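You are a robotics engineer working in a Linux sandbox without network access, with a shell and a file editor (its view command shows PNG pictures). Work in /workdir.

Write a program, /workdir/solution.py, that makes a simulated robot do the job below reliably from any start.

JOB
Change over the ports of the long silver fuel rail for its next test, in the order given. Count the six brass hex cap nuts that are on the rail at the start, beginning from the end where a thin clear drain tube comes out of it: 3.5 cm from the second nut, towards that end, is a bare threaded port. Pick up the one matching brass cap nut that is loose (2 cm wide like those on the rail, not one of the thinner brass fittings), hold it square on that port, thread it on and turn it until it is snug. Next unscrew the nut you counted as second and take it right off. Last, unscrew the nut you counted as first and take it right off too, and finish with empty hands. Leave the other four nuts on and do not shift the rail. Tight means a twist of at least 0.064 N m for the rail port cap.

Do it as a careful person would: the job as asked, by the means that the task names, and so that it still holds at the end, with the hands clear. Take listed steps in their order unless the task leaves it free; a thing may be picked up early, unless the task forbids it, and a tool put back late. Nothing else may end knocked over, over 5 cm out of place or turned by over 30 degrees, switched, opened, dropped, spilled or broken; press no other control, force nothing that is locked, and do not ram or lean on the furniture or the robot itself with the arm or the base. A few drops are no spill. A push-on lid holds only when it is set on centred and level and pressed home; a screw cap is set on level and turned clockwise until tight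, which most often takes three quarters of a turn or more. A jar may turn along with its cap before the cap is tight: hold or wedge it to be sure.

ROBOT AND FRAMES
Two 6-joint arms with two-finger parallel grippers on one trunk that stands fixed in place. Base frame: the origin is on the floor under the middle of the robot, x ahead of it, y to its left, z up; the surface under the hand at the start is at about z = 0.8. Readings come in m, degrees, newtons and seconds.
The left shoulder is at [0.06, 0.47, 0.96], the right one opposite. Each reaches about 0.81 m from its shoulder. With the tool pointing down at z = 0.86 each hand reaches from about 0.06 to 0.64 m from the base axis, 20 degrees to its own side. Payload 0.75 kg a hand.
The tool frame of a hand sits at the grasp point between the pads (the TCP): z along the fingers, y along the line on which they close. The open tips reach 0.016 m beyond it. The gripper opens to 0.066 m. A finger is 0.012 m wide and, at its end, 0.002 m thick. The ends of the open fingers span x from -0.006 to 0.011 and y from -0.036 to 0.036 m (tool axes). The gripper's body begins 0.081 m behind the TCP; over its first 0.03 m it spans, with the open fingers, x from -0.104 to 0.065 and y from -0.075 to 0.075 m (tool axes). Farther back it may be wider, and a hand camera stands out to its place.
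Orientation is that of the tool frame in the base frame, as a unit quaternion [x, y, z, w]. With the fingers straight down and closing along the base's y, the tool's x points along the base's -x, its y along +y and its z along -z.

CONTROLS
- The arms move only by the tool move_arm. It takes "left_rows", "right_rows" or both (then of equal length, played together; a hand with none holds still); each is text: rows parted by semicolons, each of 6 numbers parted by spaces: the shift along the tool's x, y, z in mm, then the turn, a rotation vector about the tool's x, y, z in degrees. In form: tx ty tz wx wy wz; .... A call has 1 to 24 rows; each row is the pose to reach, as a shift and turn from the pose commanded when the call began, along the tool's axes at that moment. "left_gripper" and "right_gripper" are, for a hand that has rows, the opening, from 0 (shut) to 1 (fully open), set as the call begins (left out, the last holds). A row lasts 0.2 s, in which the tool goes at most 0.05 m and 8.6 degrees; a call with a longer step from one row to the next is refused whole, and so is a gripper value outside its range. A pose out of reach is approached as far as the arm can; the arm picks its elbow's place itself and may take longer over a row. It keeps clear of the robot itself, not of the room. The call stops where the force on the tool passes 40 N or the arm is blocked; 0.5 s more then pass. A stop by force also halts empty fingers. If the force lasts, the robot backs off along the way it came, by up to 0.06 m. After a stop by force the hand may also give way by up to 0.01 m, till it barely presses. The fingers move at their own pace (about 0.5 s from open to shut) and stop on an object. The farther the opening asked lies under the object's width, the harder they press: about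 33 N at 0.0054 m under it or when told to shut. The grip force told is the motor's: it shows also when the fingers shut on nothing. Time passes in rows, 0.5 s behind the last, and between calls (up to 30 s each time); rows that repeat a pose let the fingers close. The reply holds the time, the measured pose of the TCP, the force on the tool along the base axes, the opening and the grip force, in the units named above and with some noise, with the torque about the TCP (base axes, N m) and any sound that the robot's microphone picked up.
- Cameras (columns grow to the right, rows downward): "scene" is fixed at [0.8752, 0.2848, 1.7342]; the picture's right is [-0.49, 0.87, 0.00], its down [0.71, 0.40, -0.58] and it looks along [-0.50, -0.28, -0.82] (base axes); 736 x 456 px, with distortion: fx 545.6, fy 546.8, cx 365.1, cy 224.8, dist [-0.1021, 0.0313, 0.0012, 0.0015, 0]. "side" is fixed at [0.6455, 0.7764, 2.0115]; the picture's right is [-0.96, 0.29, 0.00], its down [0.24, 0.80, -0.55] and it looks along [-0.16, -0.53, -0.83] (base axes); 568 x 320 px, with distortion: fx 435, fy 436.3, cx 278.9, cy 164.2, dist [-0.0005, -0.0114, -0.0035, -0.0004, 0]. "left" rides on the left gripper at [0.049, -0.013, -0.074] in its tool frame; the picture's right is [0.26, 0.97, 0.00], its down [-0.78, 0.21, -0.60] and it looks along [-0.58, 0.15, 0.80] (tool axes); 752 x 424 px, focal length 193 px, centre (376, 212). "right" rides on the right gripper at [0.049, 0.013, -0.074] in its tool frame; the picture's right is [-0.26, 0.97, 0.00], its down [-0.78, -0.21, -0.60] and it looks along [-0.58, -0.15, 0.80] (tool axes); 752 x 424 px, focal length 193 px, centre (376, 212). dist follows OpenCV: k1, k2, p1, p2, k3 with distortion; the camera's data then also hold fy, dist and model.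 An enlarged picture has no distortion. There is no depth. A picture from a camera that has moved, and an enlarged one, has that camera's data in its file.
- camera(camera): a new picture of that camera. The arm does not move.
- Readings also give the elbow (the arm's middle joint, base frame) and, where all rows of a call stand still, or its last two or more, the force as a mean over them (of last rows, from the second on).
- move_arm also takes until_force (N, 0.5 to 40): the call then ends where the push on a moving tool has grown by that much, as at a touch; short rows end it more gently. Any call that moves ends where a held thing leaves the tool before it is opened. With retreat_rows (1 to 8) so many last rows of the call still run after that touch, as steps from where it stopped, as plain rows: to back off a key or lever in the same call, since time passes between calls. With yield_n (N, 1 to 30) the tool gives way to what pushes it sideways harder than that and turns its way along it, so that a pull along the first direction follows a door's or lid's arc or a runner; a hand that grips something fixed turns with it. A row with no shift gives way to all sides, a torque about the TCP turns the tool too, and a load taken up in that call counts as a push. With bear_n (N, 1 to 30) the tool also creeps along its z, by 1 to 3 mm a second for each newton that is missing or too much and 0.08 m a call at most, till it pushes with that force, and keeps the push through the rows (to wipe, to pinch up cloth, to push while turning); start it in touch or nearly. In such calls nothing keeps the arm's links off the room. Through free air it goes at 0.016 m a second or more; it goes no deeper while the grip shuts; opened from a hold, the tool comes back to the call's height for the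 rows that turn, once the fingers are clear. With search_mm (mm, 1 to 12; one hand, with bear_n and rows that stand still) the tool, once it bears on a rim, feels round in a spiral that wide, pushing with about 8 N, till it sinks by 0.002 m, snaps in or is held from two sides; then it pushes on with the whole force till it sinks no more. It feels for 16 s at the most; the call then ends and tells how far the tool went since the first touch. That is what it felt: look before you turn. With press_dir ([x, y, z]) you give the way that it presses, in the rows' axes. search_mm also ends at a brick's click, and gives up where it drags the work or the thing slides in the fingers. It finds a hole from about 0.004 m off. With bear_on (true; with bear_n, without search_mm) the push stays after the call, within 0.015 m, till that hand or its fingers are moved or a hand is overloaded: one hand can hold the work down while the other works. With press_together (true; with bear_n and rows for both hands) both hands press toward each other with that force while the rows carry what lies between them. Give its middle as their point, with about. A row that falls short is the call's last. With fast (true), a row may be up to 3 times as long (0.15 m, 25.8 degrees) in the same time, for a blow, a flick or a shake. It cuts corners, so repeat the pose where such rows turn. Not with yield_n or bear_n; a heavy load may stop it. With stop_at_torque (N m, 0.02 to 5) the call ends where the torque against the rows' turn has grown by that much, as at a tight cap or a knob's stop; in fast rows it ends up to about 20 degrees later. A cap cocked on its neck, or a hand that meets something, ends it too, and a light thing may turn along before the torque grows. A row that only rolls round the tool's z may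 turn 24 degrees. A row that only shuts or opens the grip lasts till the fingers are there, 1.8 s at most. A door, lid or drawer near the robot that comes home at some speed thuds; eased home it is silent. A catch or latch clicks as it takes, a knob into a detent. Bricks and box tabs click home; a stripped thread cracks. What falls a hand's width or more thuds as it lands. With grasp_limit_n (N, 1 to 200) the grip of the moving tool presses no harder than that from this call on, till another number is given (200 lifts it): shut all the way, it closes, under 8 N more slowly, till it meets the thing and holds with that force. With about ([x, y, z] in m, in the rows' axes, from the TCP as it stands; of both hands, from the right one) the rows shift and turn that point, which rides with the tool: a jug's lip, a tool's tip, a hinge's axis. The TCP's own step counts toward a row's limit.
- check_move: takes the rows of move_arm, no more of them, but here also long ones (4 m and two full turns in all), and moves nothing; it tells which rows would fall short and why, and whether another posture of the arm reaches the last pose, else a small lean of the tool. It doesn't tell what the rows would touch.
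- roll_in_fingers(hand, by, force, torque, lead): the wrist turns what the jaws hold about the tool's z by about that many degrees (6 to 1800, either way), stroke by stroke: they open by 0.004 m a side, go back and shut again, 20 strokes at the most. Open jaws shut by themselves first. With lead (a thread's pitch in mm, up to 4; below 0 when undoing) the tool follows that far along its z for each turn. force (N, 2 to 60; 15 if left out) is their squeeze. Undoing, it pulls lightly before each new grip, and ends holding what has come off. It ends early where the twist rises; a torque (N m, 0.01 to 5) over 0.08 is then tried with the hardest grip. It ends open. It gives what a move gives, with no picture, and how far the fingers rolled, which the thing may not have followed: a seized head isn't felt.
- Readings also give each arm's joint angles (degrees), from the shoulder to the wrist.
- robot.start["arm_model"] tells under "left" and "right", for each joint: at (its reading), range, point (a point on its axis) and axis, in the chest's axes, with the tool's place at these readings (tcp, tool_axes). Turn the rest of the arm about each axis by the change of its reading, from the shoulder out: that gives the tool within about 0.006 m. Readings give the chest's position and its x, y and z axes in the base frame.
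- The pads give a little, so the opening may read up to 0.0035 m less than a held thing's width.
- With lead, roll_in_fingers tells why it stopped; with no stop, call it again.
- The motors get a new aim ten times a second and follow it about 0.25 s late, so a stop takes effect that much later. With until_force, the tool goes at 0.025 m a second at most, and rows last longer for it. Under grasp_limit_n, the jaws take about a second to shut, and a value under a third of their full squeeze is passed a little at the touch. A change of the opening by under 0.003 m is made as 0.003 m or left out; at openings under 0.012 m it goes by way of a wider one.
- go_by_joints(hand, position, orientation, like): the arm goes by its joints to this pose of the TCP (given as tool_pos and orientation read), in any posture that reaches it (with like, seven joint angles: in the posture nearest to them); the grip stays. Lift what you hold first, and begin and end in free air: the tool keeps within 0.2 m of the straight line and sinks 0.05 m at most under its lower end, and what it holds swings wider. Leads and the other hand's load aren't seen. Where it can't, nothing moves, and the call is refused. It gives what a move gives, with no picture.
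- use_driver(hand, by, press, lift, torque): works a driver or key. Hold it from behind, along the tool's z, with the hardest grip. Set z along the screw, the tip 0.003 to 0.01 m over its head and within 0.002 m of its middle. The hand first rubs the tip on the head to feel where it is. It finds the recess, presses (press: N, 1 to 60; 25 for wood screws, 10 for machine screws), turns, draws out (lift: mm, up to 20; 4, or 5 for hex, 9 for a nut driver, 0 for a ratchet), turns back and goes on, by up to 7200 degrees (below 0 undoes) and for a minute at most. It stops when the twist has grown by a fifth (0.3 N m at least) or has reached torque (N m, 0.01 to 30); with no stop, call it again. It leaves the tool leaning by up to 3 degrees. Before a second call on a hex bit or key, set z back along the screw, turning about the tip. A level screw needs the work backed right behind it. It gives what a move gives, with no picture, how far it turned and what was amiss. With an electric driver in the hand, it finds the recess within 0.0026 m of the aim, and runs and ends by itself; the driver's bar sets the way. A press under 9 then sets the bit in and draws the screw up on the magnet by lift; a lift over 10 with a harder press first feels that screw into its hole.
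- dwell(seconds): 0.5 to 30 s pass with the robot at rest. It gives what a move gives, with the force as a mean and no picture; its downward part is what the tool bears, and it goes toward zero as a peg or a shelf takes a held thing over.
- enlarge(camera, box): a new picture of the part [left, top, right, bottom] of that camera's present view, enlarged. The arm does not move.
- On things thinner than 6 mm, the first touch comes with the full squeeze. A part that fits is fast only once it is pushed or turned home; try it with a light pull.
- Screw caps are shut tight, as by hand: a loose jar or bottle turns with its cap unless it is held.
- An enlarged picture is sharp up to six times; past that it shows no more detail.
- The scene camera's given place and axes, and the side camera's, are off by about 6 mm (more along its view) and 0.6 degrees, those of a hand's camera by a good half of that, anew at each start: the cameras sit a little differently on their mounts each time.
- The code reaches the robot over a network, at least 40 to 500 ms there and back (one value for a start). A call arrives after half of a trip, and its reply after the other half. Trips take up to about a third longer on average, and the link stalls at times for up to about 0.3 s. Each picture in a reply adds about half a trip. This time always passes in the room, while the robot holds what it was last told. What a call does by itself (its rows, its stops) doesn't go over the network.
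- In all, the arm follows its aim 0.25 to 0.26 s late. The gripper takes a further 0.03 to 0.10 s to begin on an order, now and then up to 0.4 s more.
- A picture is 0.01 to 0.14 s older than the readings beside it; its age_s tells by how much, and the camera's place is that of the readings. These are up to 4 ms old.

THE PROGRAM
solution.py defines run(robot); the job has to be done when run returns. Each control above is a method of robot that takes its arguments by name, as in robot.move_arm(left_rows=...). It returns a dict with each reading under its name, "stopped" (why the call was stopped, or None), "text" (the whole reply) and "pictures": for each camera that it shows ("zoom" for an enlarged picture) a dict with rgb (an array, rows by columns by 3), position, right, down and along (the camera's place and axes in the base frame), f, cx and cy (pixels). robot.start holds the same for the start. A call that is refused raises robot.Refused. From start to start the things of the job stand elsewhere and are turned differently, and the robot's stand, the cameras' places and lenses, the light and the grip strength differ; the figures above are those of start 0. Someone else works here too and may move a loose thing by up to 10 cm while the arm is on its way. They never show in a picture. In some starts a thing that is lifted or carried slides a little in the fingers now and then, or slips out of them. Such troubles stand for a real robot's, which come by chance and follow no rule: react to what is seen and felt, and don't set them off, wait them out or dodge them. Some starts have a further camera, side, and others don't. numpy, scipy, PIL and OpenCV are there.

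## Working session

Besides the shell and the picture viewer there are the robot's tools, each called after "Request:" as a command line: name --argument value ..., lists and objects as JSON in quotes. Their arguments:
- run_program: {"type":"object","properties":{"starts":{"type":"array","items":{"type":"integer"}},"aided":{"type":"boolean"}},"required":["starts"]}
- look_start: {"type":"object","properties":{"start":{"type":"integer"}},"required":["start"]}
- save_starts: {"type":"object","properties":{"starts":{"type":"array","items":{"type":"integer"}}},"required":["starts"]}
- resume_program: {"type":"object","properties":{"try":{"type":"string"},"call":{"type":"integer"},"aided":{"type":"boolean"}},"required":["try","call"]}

Start 0 reads:
time_s: 0.0
left_tool_pos: [0.3044, 0.1815, 1.0767]
left_orientation: [0.001, 1.0, 0.004, -0.004]
left_ft_force: [-0.2, -0.2, 0.0]
left_torque: [0.03, -0.03, 0.04]
left_width: 0.066
left_grasp_force: 0.0
left_joint angles: [49.7, 4.1, 0.0, 81.7, 0.2, 94.8, 49.5]
left_elbow: [0.1119, 0.4082, 1.2552]
right_tool_pos: [0.2767, -0.0862, 1.0664]
right_orientation: [-0.001, 1.0, -0.005, -0.003]
right_ft_force: [-0.8, -1.3, 0.5]
right_torque: [0.02, 0.02, 0.02]
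right_width: 0.066
right_grasp_force: 0.1
right_joint angles: [60.5, 17.2, 0.0, 65.7, 0.0, 97.8, 60.4]
right_elbow: [0.1309, -0.343, 1.2291]
chest position: [0.0001, 0.0001, 0.9598]
chest axes: [[1.0, -0.0002, 0.0], [0.0002, 1.0, 0.0], [0.0, 0.0, 1.0]]
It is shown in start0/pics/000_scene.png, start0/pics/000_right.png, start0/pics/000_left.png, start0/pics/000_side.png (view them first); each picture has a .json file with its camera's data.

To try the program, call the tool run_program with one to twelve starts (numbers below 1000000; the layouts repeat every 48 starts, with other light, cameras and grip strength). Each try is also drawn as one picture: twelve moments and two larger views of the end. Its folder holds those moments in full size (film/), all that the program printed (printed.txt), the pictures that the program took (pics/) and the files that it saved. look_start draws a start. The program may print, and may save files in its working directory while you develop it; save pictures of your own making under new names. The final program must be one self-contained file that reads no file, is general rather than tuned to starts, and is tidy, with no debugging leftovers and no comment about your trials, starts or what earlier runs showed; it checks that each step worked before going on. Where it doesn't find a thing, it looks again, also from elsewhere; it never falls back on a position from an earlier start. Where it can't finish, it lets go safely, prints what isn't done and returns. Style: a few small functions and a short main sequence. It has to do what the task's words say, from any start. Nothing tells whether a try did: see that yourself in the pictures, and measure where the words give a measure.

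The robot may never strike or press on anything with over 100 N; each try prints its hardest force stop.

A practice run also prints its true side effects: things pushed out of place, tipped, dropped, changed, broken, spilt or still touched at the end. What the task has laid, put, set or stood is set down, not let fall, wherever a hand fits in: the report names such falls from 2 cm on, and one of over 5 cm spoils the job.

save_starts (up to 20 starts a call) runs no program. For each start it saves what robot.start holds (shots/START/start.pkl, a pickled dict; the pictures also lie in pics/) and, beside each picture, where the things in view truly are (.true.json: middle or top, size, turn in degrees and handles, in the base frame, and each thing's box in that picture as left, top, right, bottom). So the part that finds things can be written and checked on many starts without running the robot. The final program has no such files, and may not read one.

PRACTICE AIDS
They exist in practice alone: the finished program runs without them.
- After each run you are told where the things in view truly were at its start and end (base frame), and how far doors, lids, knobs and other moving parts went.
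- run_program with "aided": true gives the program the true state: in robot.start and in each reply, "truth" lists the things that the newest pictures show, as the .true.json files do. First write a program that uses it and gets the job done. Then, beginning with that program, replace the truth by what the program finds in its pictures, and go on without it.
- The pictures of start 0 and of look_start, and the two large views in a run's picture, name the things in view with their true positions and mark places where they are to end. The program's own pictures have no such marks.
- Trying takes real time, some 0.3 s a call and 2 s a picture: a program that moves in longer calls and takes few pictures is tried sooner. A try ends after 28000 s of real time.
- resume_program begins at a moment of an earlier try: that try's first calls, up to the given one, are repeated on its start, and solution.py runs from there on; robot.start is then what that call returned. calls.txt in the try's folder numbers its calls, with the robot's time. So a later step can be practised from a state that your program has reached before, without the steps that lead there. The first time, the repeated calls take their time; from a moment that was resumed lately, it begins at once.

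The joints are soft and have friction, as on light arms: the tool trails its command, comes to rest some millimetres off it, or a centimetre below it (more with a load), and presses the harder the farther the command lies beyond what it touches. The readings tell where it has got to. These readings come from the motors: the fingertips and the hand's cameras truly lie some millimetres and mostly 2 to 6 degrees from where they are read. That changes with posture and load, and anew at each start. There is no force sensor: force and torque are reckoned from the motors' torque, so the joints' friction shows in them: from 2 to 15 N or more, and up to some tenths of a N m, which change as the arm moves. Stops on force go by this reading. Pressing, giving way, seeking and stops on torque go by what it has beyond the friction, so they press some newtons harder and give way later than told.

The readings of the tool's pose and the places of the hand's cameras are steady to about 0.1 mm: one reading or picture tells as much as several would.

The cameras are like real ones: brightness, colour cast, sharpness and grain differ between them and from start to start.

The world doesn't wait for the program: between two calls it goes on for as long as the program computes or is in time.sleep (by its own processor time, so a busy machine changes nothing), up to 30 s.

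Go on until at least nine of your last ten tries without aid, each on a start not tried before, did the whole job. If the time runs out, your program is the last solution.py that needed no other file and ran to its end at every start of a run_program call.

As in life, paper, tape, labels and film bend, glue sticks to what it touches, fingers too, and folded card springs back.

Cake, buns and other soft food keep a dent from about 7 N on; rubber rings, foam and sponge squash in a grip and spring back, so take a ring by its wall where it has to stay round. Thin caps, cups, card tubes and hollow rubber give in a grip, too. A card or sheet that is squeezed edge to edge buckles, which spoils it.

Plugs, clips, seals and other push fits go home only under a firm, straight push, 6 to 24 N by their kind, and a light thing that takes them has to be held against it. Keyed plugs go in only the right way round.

```bash
cd /workdir; ls -laR . | head -50; cat start0/pics/*.json; nproc; free -g; python3 -V
```

```text
.:
total 16
drwxr-xr-x  4 agent agent 4096 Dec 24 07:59 .
drwxr-xr-x 22 root  root  4096 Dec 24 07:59 ..
drwxr-xr-x  2 agent agent 4096 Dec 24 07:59 pics
drwxr-xr-x  3 agent agent 4096 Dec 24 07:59 start0

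./pics:
total 8
drwxr-xr-x 2 agent agent 4096 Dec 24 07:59 .
drwxr-xr-x 4 agent agent 4096 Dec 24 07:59 ..

./start0:
total 12
drwxr-xr-x 3 agent agent 4096 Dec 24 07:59 .
drwxr-xr-x 4 agent agent 4096 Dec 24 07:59 ..
drwxr-xr-x 2 agent agent 4096 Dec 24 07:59 pics

./start0/pics:
total 1548
drwxr-xr-x 2 agent agent   4096 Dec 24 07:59 .
drwxr-xr-x 3 agent agent   4096 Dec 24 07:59 ..
-rw-r--r-- 1 agent agent    198 Jan  1  1970 000_left.json
-rw-r--r-- 1 agent agent 433447 Jan  1  1970 000_left.png
-rw-r--r-- 1 agent agent    198 Jan  1  1970 000_right.json
-rw-r--r-- 1 agent agent 366908 Jan  1  1970 000_right.png
-rw-r--r-- 1 agent agent    275 Jan  1  1970 000_scene.json
-rw-r--r-- 1 agent agent 447437 Jan  1  1970 000_scene.png
-rw-r--r-- 1 agent agent    278 Jan  1  1970 000_side.json
-rw-r--r-- 1 agent agent 305638 Jan  1  1970 000_side.png
{"position": [0.2564, 0.1686, 1.1514], "right": [-0.2529, 0.9675, 0.0091], "down": [0.7806, 0.1985, 0.5927], "along": [0.5716, 0.1569, -0.8054], "f": 193.2, "cx": 376.0, "cy": 212.0, "age_s": 0.076}{"position": [0.2283, -0.0727, 1.14], "right": [0.2557, 0.9667, -0.0102], "down": [0.7785, -0.1996, 0.595], "along": [0.5732, -0.1601, -0.8037], "f": 193.2, "cx": 376.0, "cy": 212.0, "age_s": 0.071}{"position": [0.8752, 0.2848, 1.7342], "right": [-0.4891, 0.8722, 0.0], "down": [0.7116, 0.3991, -0.5783], "along": [-0.5044, -0.2829, -0.8158], "f": 545.6, "cx": 365.1, "cy": 224.8, "fy": 546.8, "dist": [-0.1021, 0.0313, 0.0012, 0.0015, 0], "model": "radial", "age_s": 0.07}{"position": [0.6455, 0.7764, 2.0115], "right": [-0.9575, 0.2885, 0.0], "down": [0.2405, 0.7984, -0.552], "along": [-0.1592, -0.5285, -0.8339], "f": 435.0, "cx": 278.9, "cy": 164.2, "fy": 436.3, "dist": [-0.0005, -0.0114, -0.0035, -0.0004, 0], "model": "radial", "age_s":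 0.066}2
               total        used        free      shared  buff/cache   available
Mem:               3           0           3           0           0           3
Swap:              0           0           0
Python 3.13.15
```

View /workdir/start0/pics/000_scene.png

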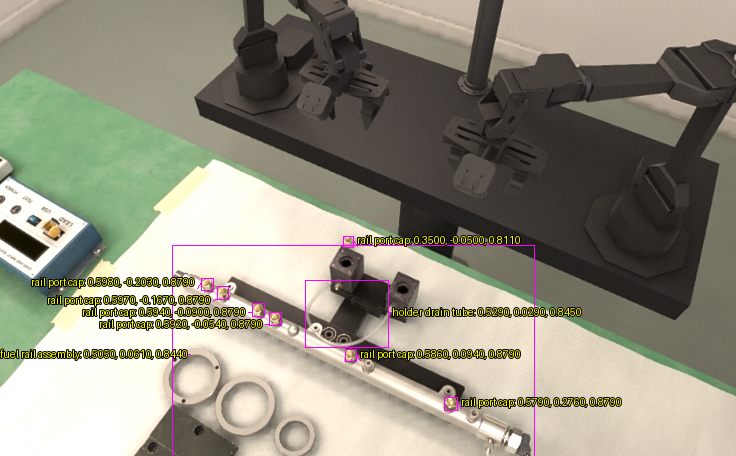

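View /workdir/start0/pics/000_right.png

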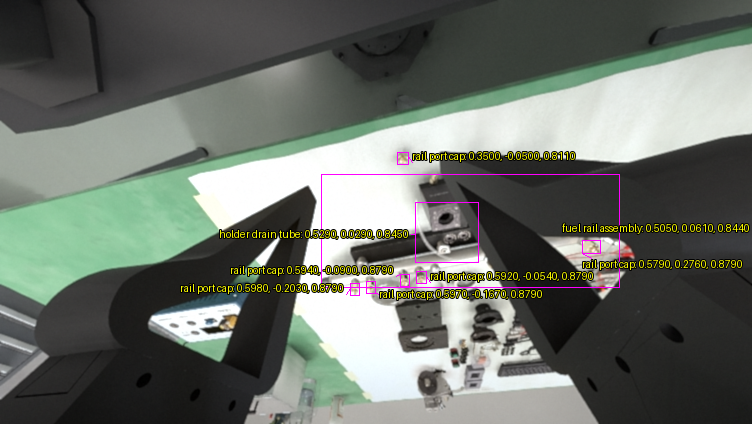

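View /workdir/start0/pics/000_left.png

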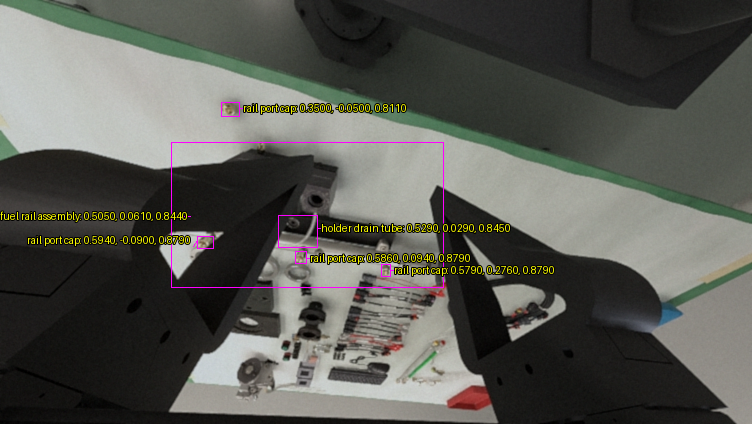

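View /workdir/start0/pics/000_side.png

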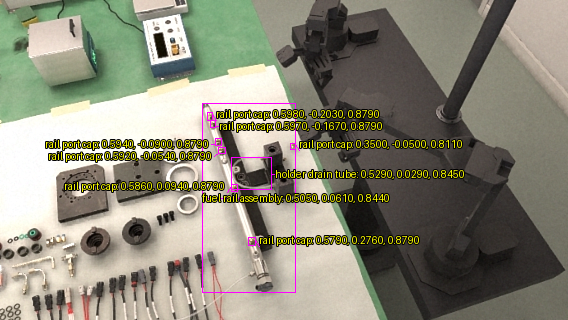

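Request:
save_starts --starts '[0,1,2,3,4,5,6,7,8,9,10,11,12,13,14,15,16,17,18,19]'

```text
shots/0: start.pkl, pics/000_scene.true.json, pics/000_right.true.json, pics/000_left.true.json, pics/000_side.true.json
shots/1: start.pkl, pics/000_scene.true.json, pics/000_right.true.json, pics/000_left.true.json, pics/000_side.true.json
shots/2: start.pkl, pics/000_scene.true.json, pics/000_right.true.json, pics/000_left.true.json, pics/000_side.true.json
shots/3: start.pkl, pics/000_scene.true.json, pics/000_right.true.json, pics/000_left.true.json, pics/000_side.true.json
shots/4: start.pkl, pics/000_scene.true.json, pics/000_right.true.json, pics/000_left.true.json, pics/000_side.true.json
shots/5: start.pkl, pics/000_scene.true.json, pics/000_right.true.json, pics/000_left.true.json, pics/000_side.true.json
shots/6: start.pkl, pics/000_scene.true.json, pics/000_right.true.json, pics/000_left.true.json, pics/000_side.true.json
shots/7: start.pkl, pics/000_scene.true.json, pics/000_right.true.json, pics/000_left.true.json, pics/000_side.true.json
shots/8: start.pkl, pics/000_scene.true.json, pics/000_right.true.json, pics/000_left.true.json, pics/000_side.true.json
shots/9: start.pkl, pics/000_scene.true.json, pics/000_right.true.json, pics/000_left.true.json, pics/000_side.true.json
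shots/10: start.pkl, pics/000_scene.true.json, pics/000_right.true.json, pics/000_left.true.json, pics/000_side.true.json
shots/11: start.pkl, pics/000_scene.true.json, pics/000_right.true.json, pics/000_left.true.json, pics/000_side.true.json
shots/12: start.pkl, pics/000_scene.true.json, pics/000_right.true.json, pics/000_left.true.json, pics/000_side.true.json
shots/13: start.pkl, pics/000_scene.true.json, pics/000_right.true.json, pics/000_left.true.json, pics/000_side.true.json
shots/14: start.pkl, pics/000_scene.true.json, pics/000_right.true.json, pics/000_left.true.json, pics/000_side.true.json
shots/15: start.pkl, pics/000_scene.true.json, pics/000_right.true.json, pics/000_left.true.json, pics/000_side.true.json
shots/16: start.pkl, pics/000_scene.true.json, pics/000_right.true.json, pics/000_left.true.json, pics/000_side.true.json
shots/17: start.pkl, pics/000_scene.true.json, pics/000_right.true.json, pics/000_left.true.json, pics/000_side.true.json
shots/18: start.pkl, pics/000_scene.true.json, pics/000_right.true.json, pics/000_left.true.json, pics/000_side.true.json
shots/19: start.pkl, pics/000_scene.true.json, pics/000_right.true.json, pics/000_left.true.json, pics/000_side.true.json
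```

Request:
save_starts --starts '[20,21,22,23,24,25,26,27,28,29,30,31,32,33,34,35]'

```text
shots/20: start.pkl, pics/000_scene.true.json, pics/000_right.true.json, pics/000_left.true.json, pics/000_side.true.json
shots/21: start.pkl, pics/000_scene.true.json, pics/000_right.true.json, pics/000_left.true.json, pics/000_side.true.json
shots/22: start.pkl, pics/000_scene.true.json, pics/000_right.true.json, pics/000_left.true.json, pics/000_side.true.json
shots/23: start.pkl, pics/000_scene.true.json, pics/000_right.true.json, pics/000_left.true.json, pics/000_side.true.json
shots/24: start.pkl, pics/000_scene.true.json, pics/000_right.true.json, pics/000_left.true.json, pics/000_side.true.json
shots/25: start.pkl, pics/000_scene.true.json, pics/000_right.true.json, pics/000_left.true.json, pics/000_side.true.json
shots/26: start.pkl, pics/000_scene.true.json, pics/000_right.true.json, pics/000_left.true.json, pics/000_side.true.json
shots/27: start.pkl, pics/000_scene.true.json, pics/000_right.true.json, pics/000_left.true.json, pics/000_side.true.json
shots/28: start.pkl, pics/000_scene.true.json, pics/000_right.true.json, pics/000_left.true.json, pics/000_side.true.json
shots/29: start.pkl, pics/000_scene.true.json, pics/000_right.true.json, pics/000_left.true.json, pics/000_side.true.json
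shots/30: start.pkl, pics/000_scene.true.json, pics/000_right.true.json, pics/000_left.true.json, pics/000_side.true.json
shots/31: start.pkl, pics/000_scene.true.json, pics/000_right.true.json, pics/000_left.true.json, pics/000_side.true.json
shots/32: start.pkl, pics/000_scene.true.json, pics/000_right.true.json, pics/000_left.true.json, pics/000_side.true.json
shots/33: start.pkl, pics/000_scene.true.json, pics/000_right.true.json, pics/000_left.true.json, pics/000_side.true.json
shots/34: start.pkl, pics/000_scene.true.json, pics/000_right.true.json, pics/000_left.true.json, pics/000_side.true.json
shots/35: start.pkl, pics/000_scene.true.json, pics/000_right.true.json, pics/000_left.true.json, pics/000_side.true.json
```

```bash
cd /workdir; ls shots/0 shots/0/pics; cat shots/0/pics/000_scene.true.json; echo; python3 -c "
import pickle
d=pickle.load(open('shots/0/start.pkl','rb'))
for k,v in d.items():
    if k!='pictures': print(k,':',v)
for k,v in d['pictures'].items(): print(k,{a:(b if a!='rgb' else b.shape) for a,b in v.items()})
"; pip list 2>/dev/null
```

```text
shots/0:
pics
start.pkl

shots/0/pics:
000_left.json
000_left.png
000_left.true.json
000_right.json
000_right.png
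000_right.true.json
000_scene.json
000_scene.png
000_scene.true.json
000_side.json
000_side.png
000_side.true.json
{"time_s": 0.0, "things": [{"name": "fuel rail assembly", "centre": [0.505, 0.061, 0.844], "size": [0.239, 0.708, 0.088], "yaw": 2.0, "tilt": 0, "foot_top_z": [0.8, 0.888], "box": [172, 245, 534, 460]}, {"name": "rail port cap", "centre": [0.35, -0.05, 0.811], "size": [0.019, 0.019, 0.022], "yaw": -90.0, "tilt": 0, "foot_top_z": [0.8, 0.822], "box": [343, 236, 353, 247]}, {"name": "rail port cap", "centre": [0.579, 0.276, 0.879], "size": [0.02, 0.017, 0.022], "yaw": 2.0, "tilt": 0, "foot_top_z": [0.868, 0.89], "box": [444, 397, 457, 410]}, {"name": "rail port cap", "centre": [0.586, 0.094, 0.879], "size": [0.018, 0.02, 0.022], "yaw": 2.0, "tilt": 0, "foot_top_z": [0.868, 0.89], "box": [345, 349, 356, 361]}, {"name": "holder drain tube", "centre": [0.529, 0.029, 0.845], "corners": [[0.571, 0.074, 0.863], [0.474, 0.112, 0.862], [0.443, -0.034, 0.803], [0.542, -0.025, 0.838]], "top_z": 0.864, "box": [305, 280, 388, 347]}, {"name": "rail port cap", "centre": [0.594, -0.09, 0.879], "size": [0.019, 0.018, 0.022], "yaw": 2.0, "tilt": 0, "foot_top_z": [0.868, 0.89], "box": [252, 303, 264, 316]}, {"name": "rail port cap", "centre": [0.592, -0.054, 0.879], "size": [0.019, 0.018, 0.022], "yaw": 2.0, "tilt": 0, "foot_top_z": [0.868, 0.89], "box": [269, 312, 281, 325]}, {"name": "rail port cap", "centre": [0.597, -0.167, 0.879], "size": [0.018, 0.02, 0.022], "yaw": 2.0, "tilt": 0, "foot_top_z": [0.868, 0.89], "box": [217, 286, 228, 299]}, {"name": "rail port cap", "centre": [0.598, -0.203, 0.879], "size": [0.019, 0.019, 0.022], "yaw": 2.0, "tilt": 0, "foot_top_z": [0.868, 0.89], "box": [201, 278, 213, 290]}]}
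stopped : None
text : time_s: 0.0
left_tool_pos: [0.3044, 0.1815, 1.0767]
left_orientation: [0.001, 1.0, 0.004, -0.004]
left_ft_force: [-0.2, -0.2, 0.0]
left_torque: [0.03, -0.03, 0.04]
left_width: 0.066
left_grasp_force: 0.0
left_joint angles: [49.7, 4.1, 0.0, 81.7, 0.2, 94.8, 49.5]
left_elbow: [0.1119, 0.4082, 1.2552]
right_tool_pos: [0.2767, -0.0862, 1.0664]
right_orientation: [-0.001, 1.0, -0.005, -0.003]
right_ft_force: [-0.8, -1.3, 0.5]
right_torque: [0.02, 0.02, 0.02]
right_width: 0.066
right_grasp_force: 0.1
right_joint angles: [60.5, 17.2, 0.0, 65.7, 0.0, 97.8, 60.4]
right_elbow: [0.1309, -0.343, 1.2291]
chest position: [0.0001, 0.0001, 0.9598]
chest axes: [[1.0, -0.0002, 0.0], [0.0002, 1.0, 0.0], [0.0, 0.0, 1.0]]
time_s : 0.0
left_tool_pos : [0.3044, 0.1815, 1.0767]
left_orientation : [0.001, 1.0, 0.004, -0.004]
left_ft_force : [-0.2, -0.2, 0.0]
left_torque : [0.03, -0.03, 0.04]
left_width : 0.066
left_grasp_force : 0.0
left_joint angles : [49.7, 4.1, 0.0, 81.7, 0.2, 94.8, 49.5]
left_elbow : [0.1119, 0.4082, 1.2552]
right_tool_pos : [0.2767, -0.0862, 1.0664]
right_orientation : [-0.001, 1.0, -0.005, -0.003]
right_ft_force : [-0.8, -1.3, 0.5]
right_torque : [0.02, 0.02, 0.02]
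right_width : 0.066
right_grasp_force : 0.1
right_joint angles : [60.5, 17.2, 0.0, 65.7, 0.0, 97.8, 60.4]
right_elbow : [0.1309, -0.343, 1.2291]
chest position : [0.0001, 0.0001, 0.9598]
chest axes : [[1.0, -0.0002, 0.0], [0.0002, 1.0, 0.0], [0.0, 0.0, 1.0]]
arm_model : {'left': {'at': [49.66, 4.12, 0.0, 81.74, 0.15, 94.76, 49.54], 'range': [[-175.0, 175.0], [-104.0, 70.0], [0.0, 0.0], [2.0, 178.0], [-175.0, 175.0], [-105.0, 126.0], [-175.0, 175.0]], 'point': [[0.06, 0.47, -0.048], [0.06, 0.47, 0.0], [0.06, 0.47, 0.0], [0.1124, 0.4083, 0.2949], [0.2415, 0.2562, 0.3094], [0.3061, 0.1802, 0.3166], [0.3051, 0.1809, 0.2118]], 'axis': [[0.0, 0.0, -1.0], [0.7623, 0.6473, 0.0], [0.0, 0.0, 0.0], [0.7623, 0.6473, 0.0], [-0.6456, 0.7603, -0.0721], [0.7624, 0.6471, -0.0027], [0.0091, -0.0066, 0.9999]], 'slides': [False, False, False, False, False, False, False], 'tcp': [0.3043, 0.1815, 0.1168], 'tool_axes': [[-1.0, 0.0015, 0.0083], [0.0015, 1.0, 0.0066], [-0.0083, 0.0066, -0.9999]]}, 'right': {'at': [60.54, 17.18, 0.0, 65.73, 0.04, 97.8, 60.38], 'range': [[-175.0, 175.0], [-104.0, 70.0], [0.0, 0.0], [2.0, 178.0], [-175.0, 175.0], [-105.0, 126.0], [-175.0, 175.0]], 'point': [[0.06, -0.47, -0.0481], [0.06, -0.47, 0.0], [0.06, -0.47, 0.0], [0.1316, -0.3433, 0.269], [0.2292, -0.1705, 0.2937], [0.278, -0.0841, 0.3061], [0.2773, -0.0852, 0.2014]], 'axis': [[0.0, 0.0, 1.0], [-0.8707, 0.4919, 0.0], [0.0, 0.0, 0.0], [-0.8707, 0.4919, 0.0], [0.4881, 0.864, 0.1236], [-0.8707, 0.4918, 0.0006], [-0.0065, -0.0103, -0.9999]], 'slides': [False, False, False, False, False, False, False], 'tcp': [0.2768, -0.0862, 0.1064], 'tool_axes': [[-1.0, -0.002, 0.0058], [-0.0021, 0.9999, -0.0103], [-0.0057, -0.0103, -0.9999]]}}
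scene {'position': array([0.8752, 0.2848, 1.7342]), 'right': array([-0.4891,  0.8722,  0.    ]), 'down': array([ 0.7116,  0.3991, -0.5783]), 'along': array([-0.5044, -0.2829, -0.8158]), 'f': 545.6, 'cx': 365.1, 'cy': 224.8, 'fy': 546.8, 'dist': array([-0.1021,  0.0313,  0.0012,  0.0015,  0.    ]), 'model': 'radial', 'age_s': 0.07, 'rgb': (456, 736, 3)}
right {'position': array([ 0.2283, -0.0727,  1.14  ]), 'right': array([ 0.2557,  0.9667, -0.0102]), 'down': array([ 0.7785, -0.1996,  0.595 ]), 'along': array([ 0.5732, -0.1601, -0.8037]), 'f': 193.2, 'cx': 376.0, 'cy': 212.0, 'age_s': 0.071, 'rgb': (424, 752, 3)}
left {'position': array([0.2564, 0.1686, 1.1514]), 'right': array([-0.2529,  0.9675,  0.0091]), 'down': array([0.7806, 0.1985, 0.5927]), 'along': array([ 0.5716,  0.1569, -0.8054]), 'f': 193.2, 'cx': 376.0, 'cy': 212.0, 'age_s': 0.076, 'rgb': (424, 752, 3)}
side {'position': array([0.6455, 0.7764, 2.0115]), 'right': array([-0.9575,  0.2885,  0.    ]), 'down': array([ 0.2405,  0.7984, -0.552 ]), 'along': array([-0.1592, -0.5285, -0.8339]), 'f': 435.0, 'cx': 278.9, 'cy': 164.2, 'fy': 436.3, 'dist': array([-0.0005, -0.0114, -0.0035, -0.0004,  0.    ]), 'model': 'radial', 'age_s': 0.066, 'rgb': (320, 568, 3)}
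```

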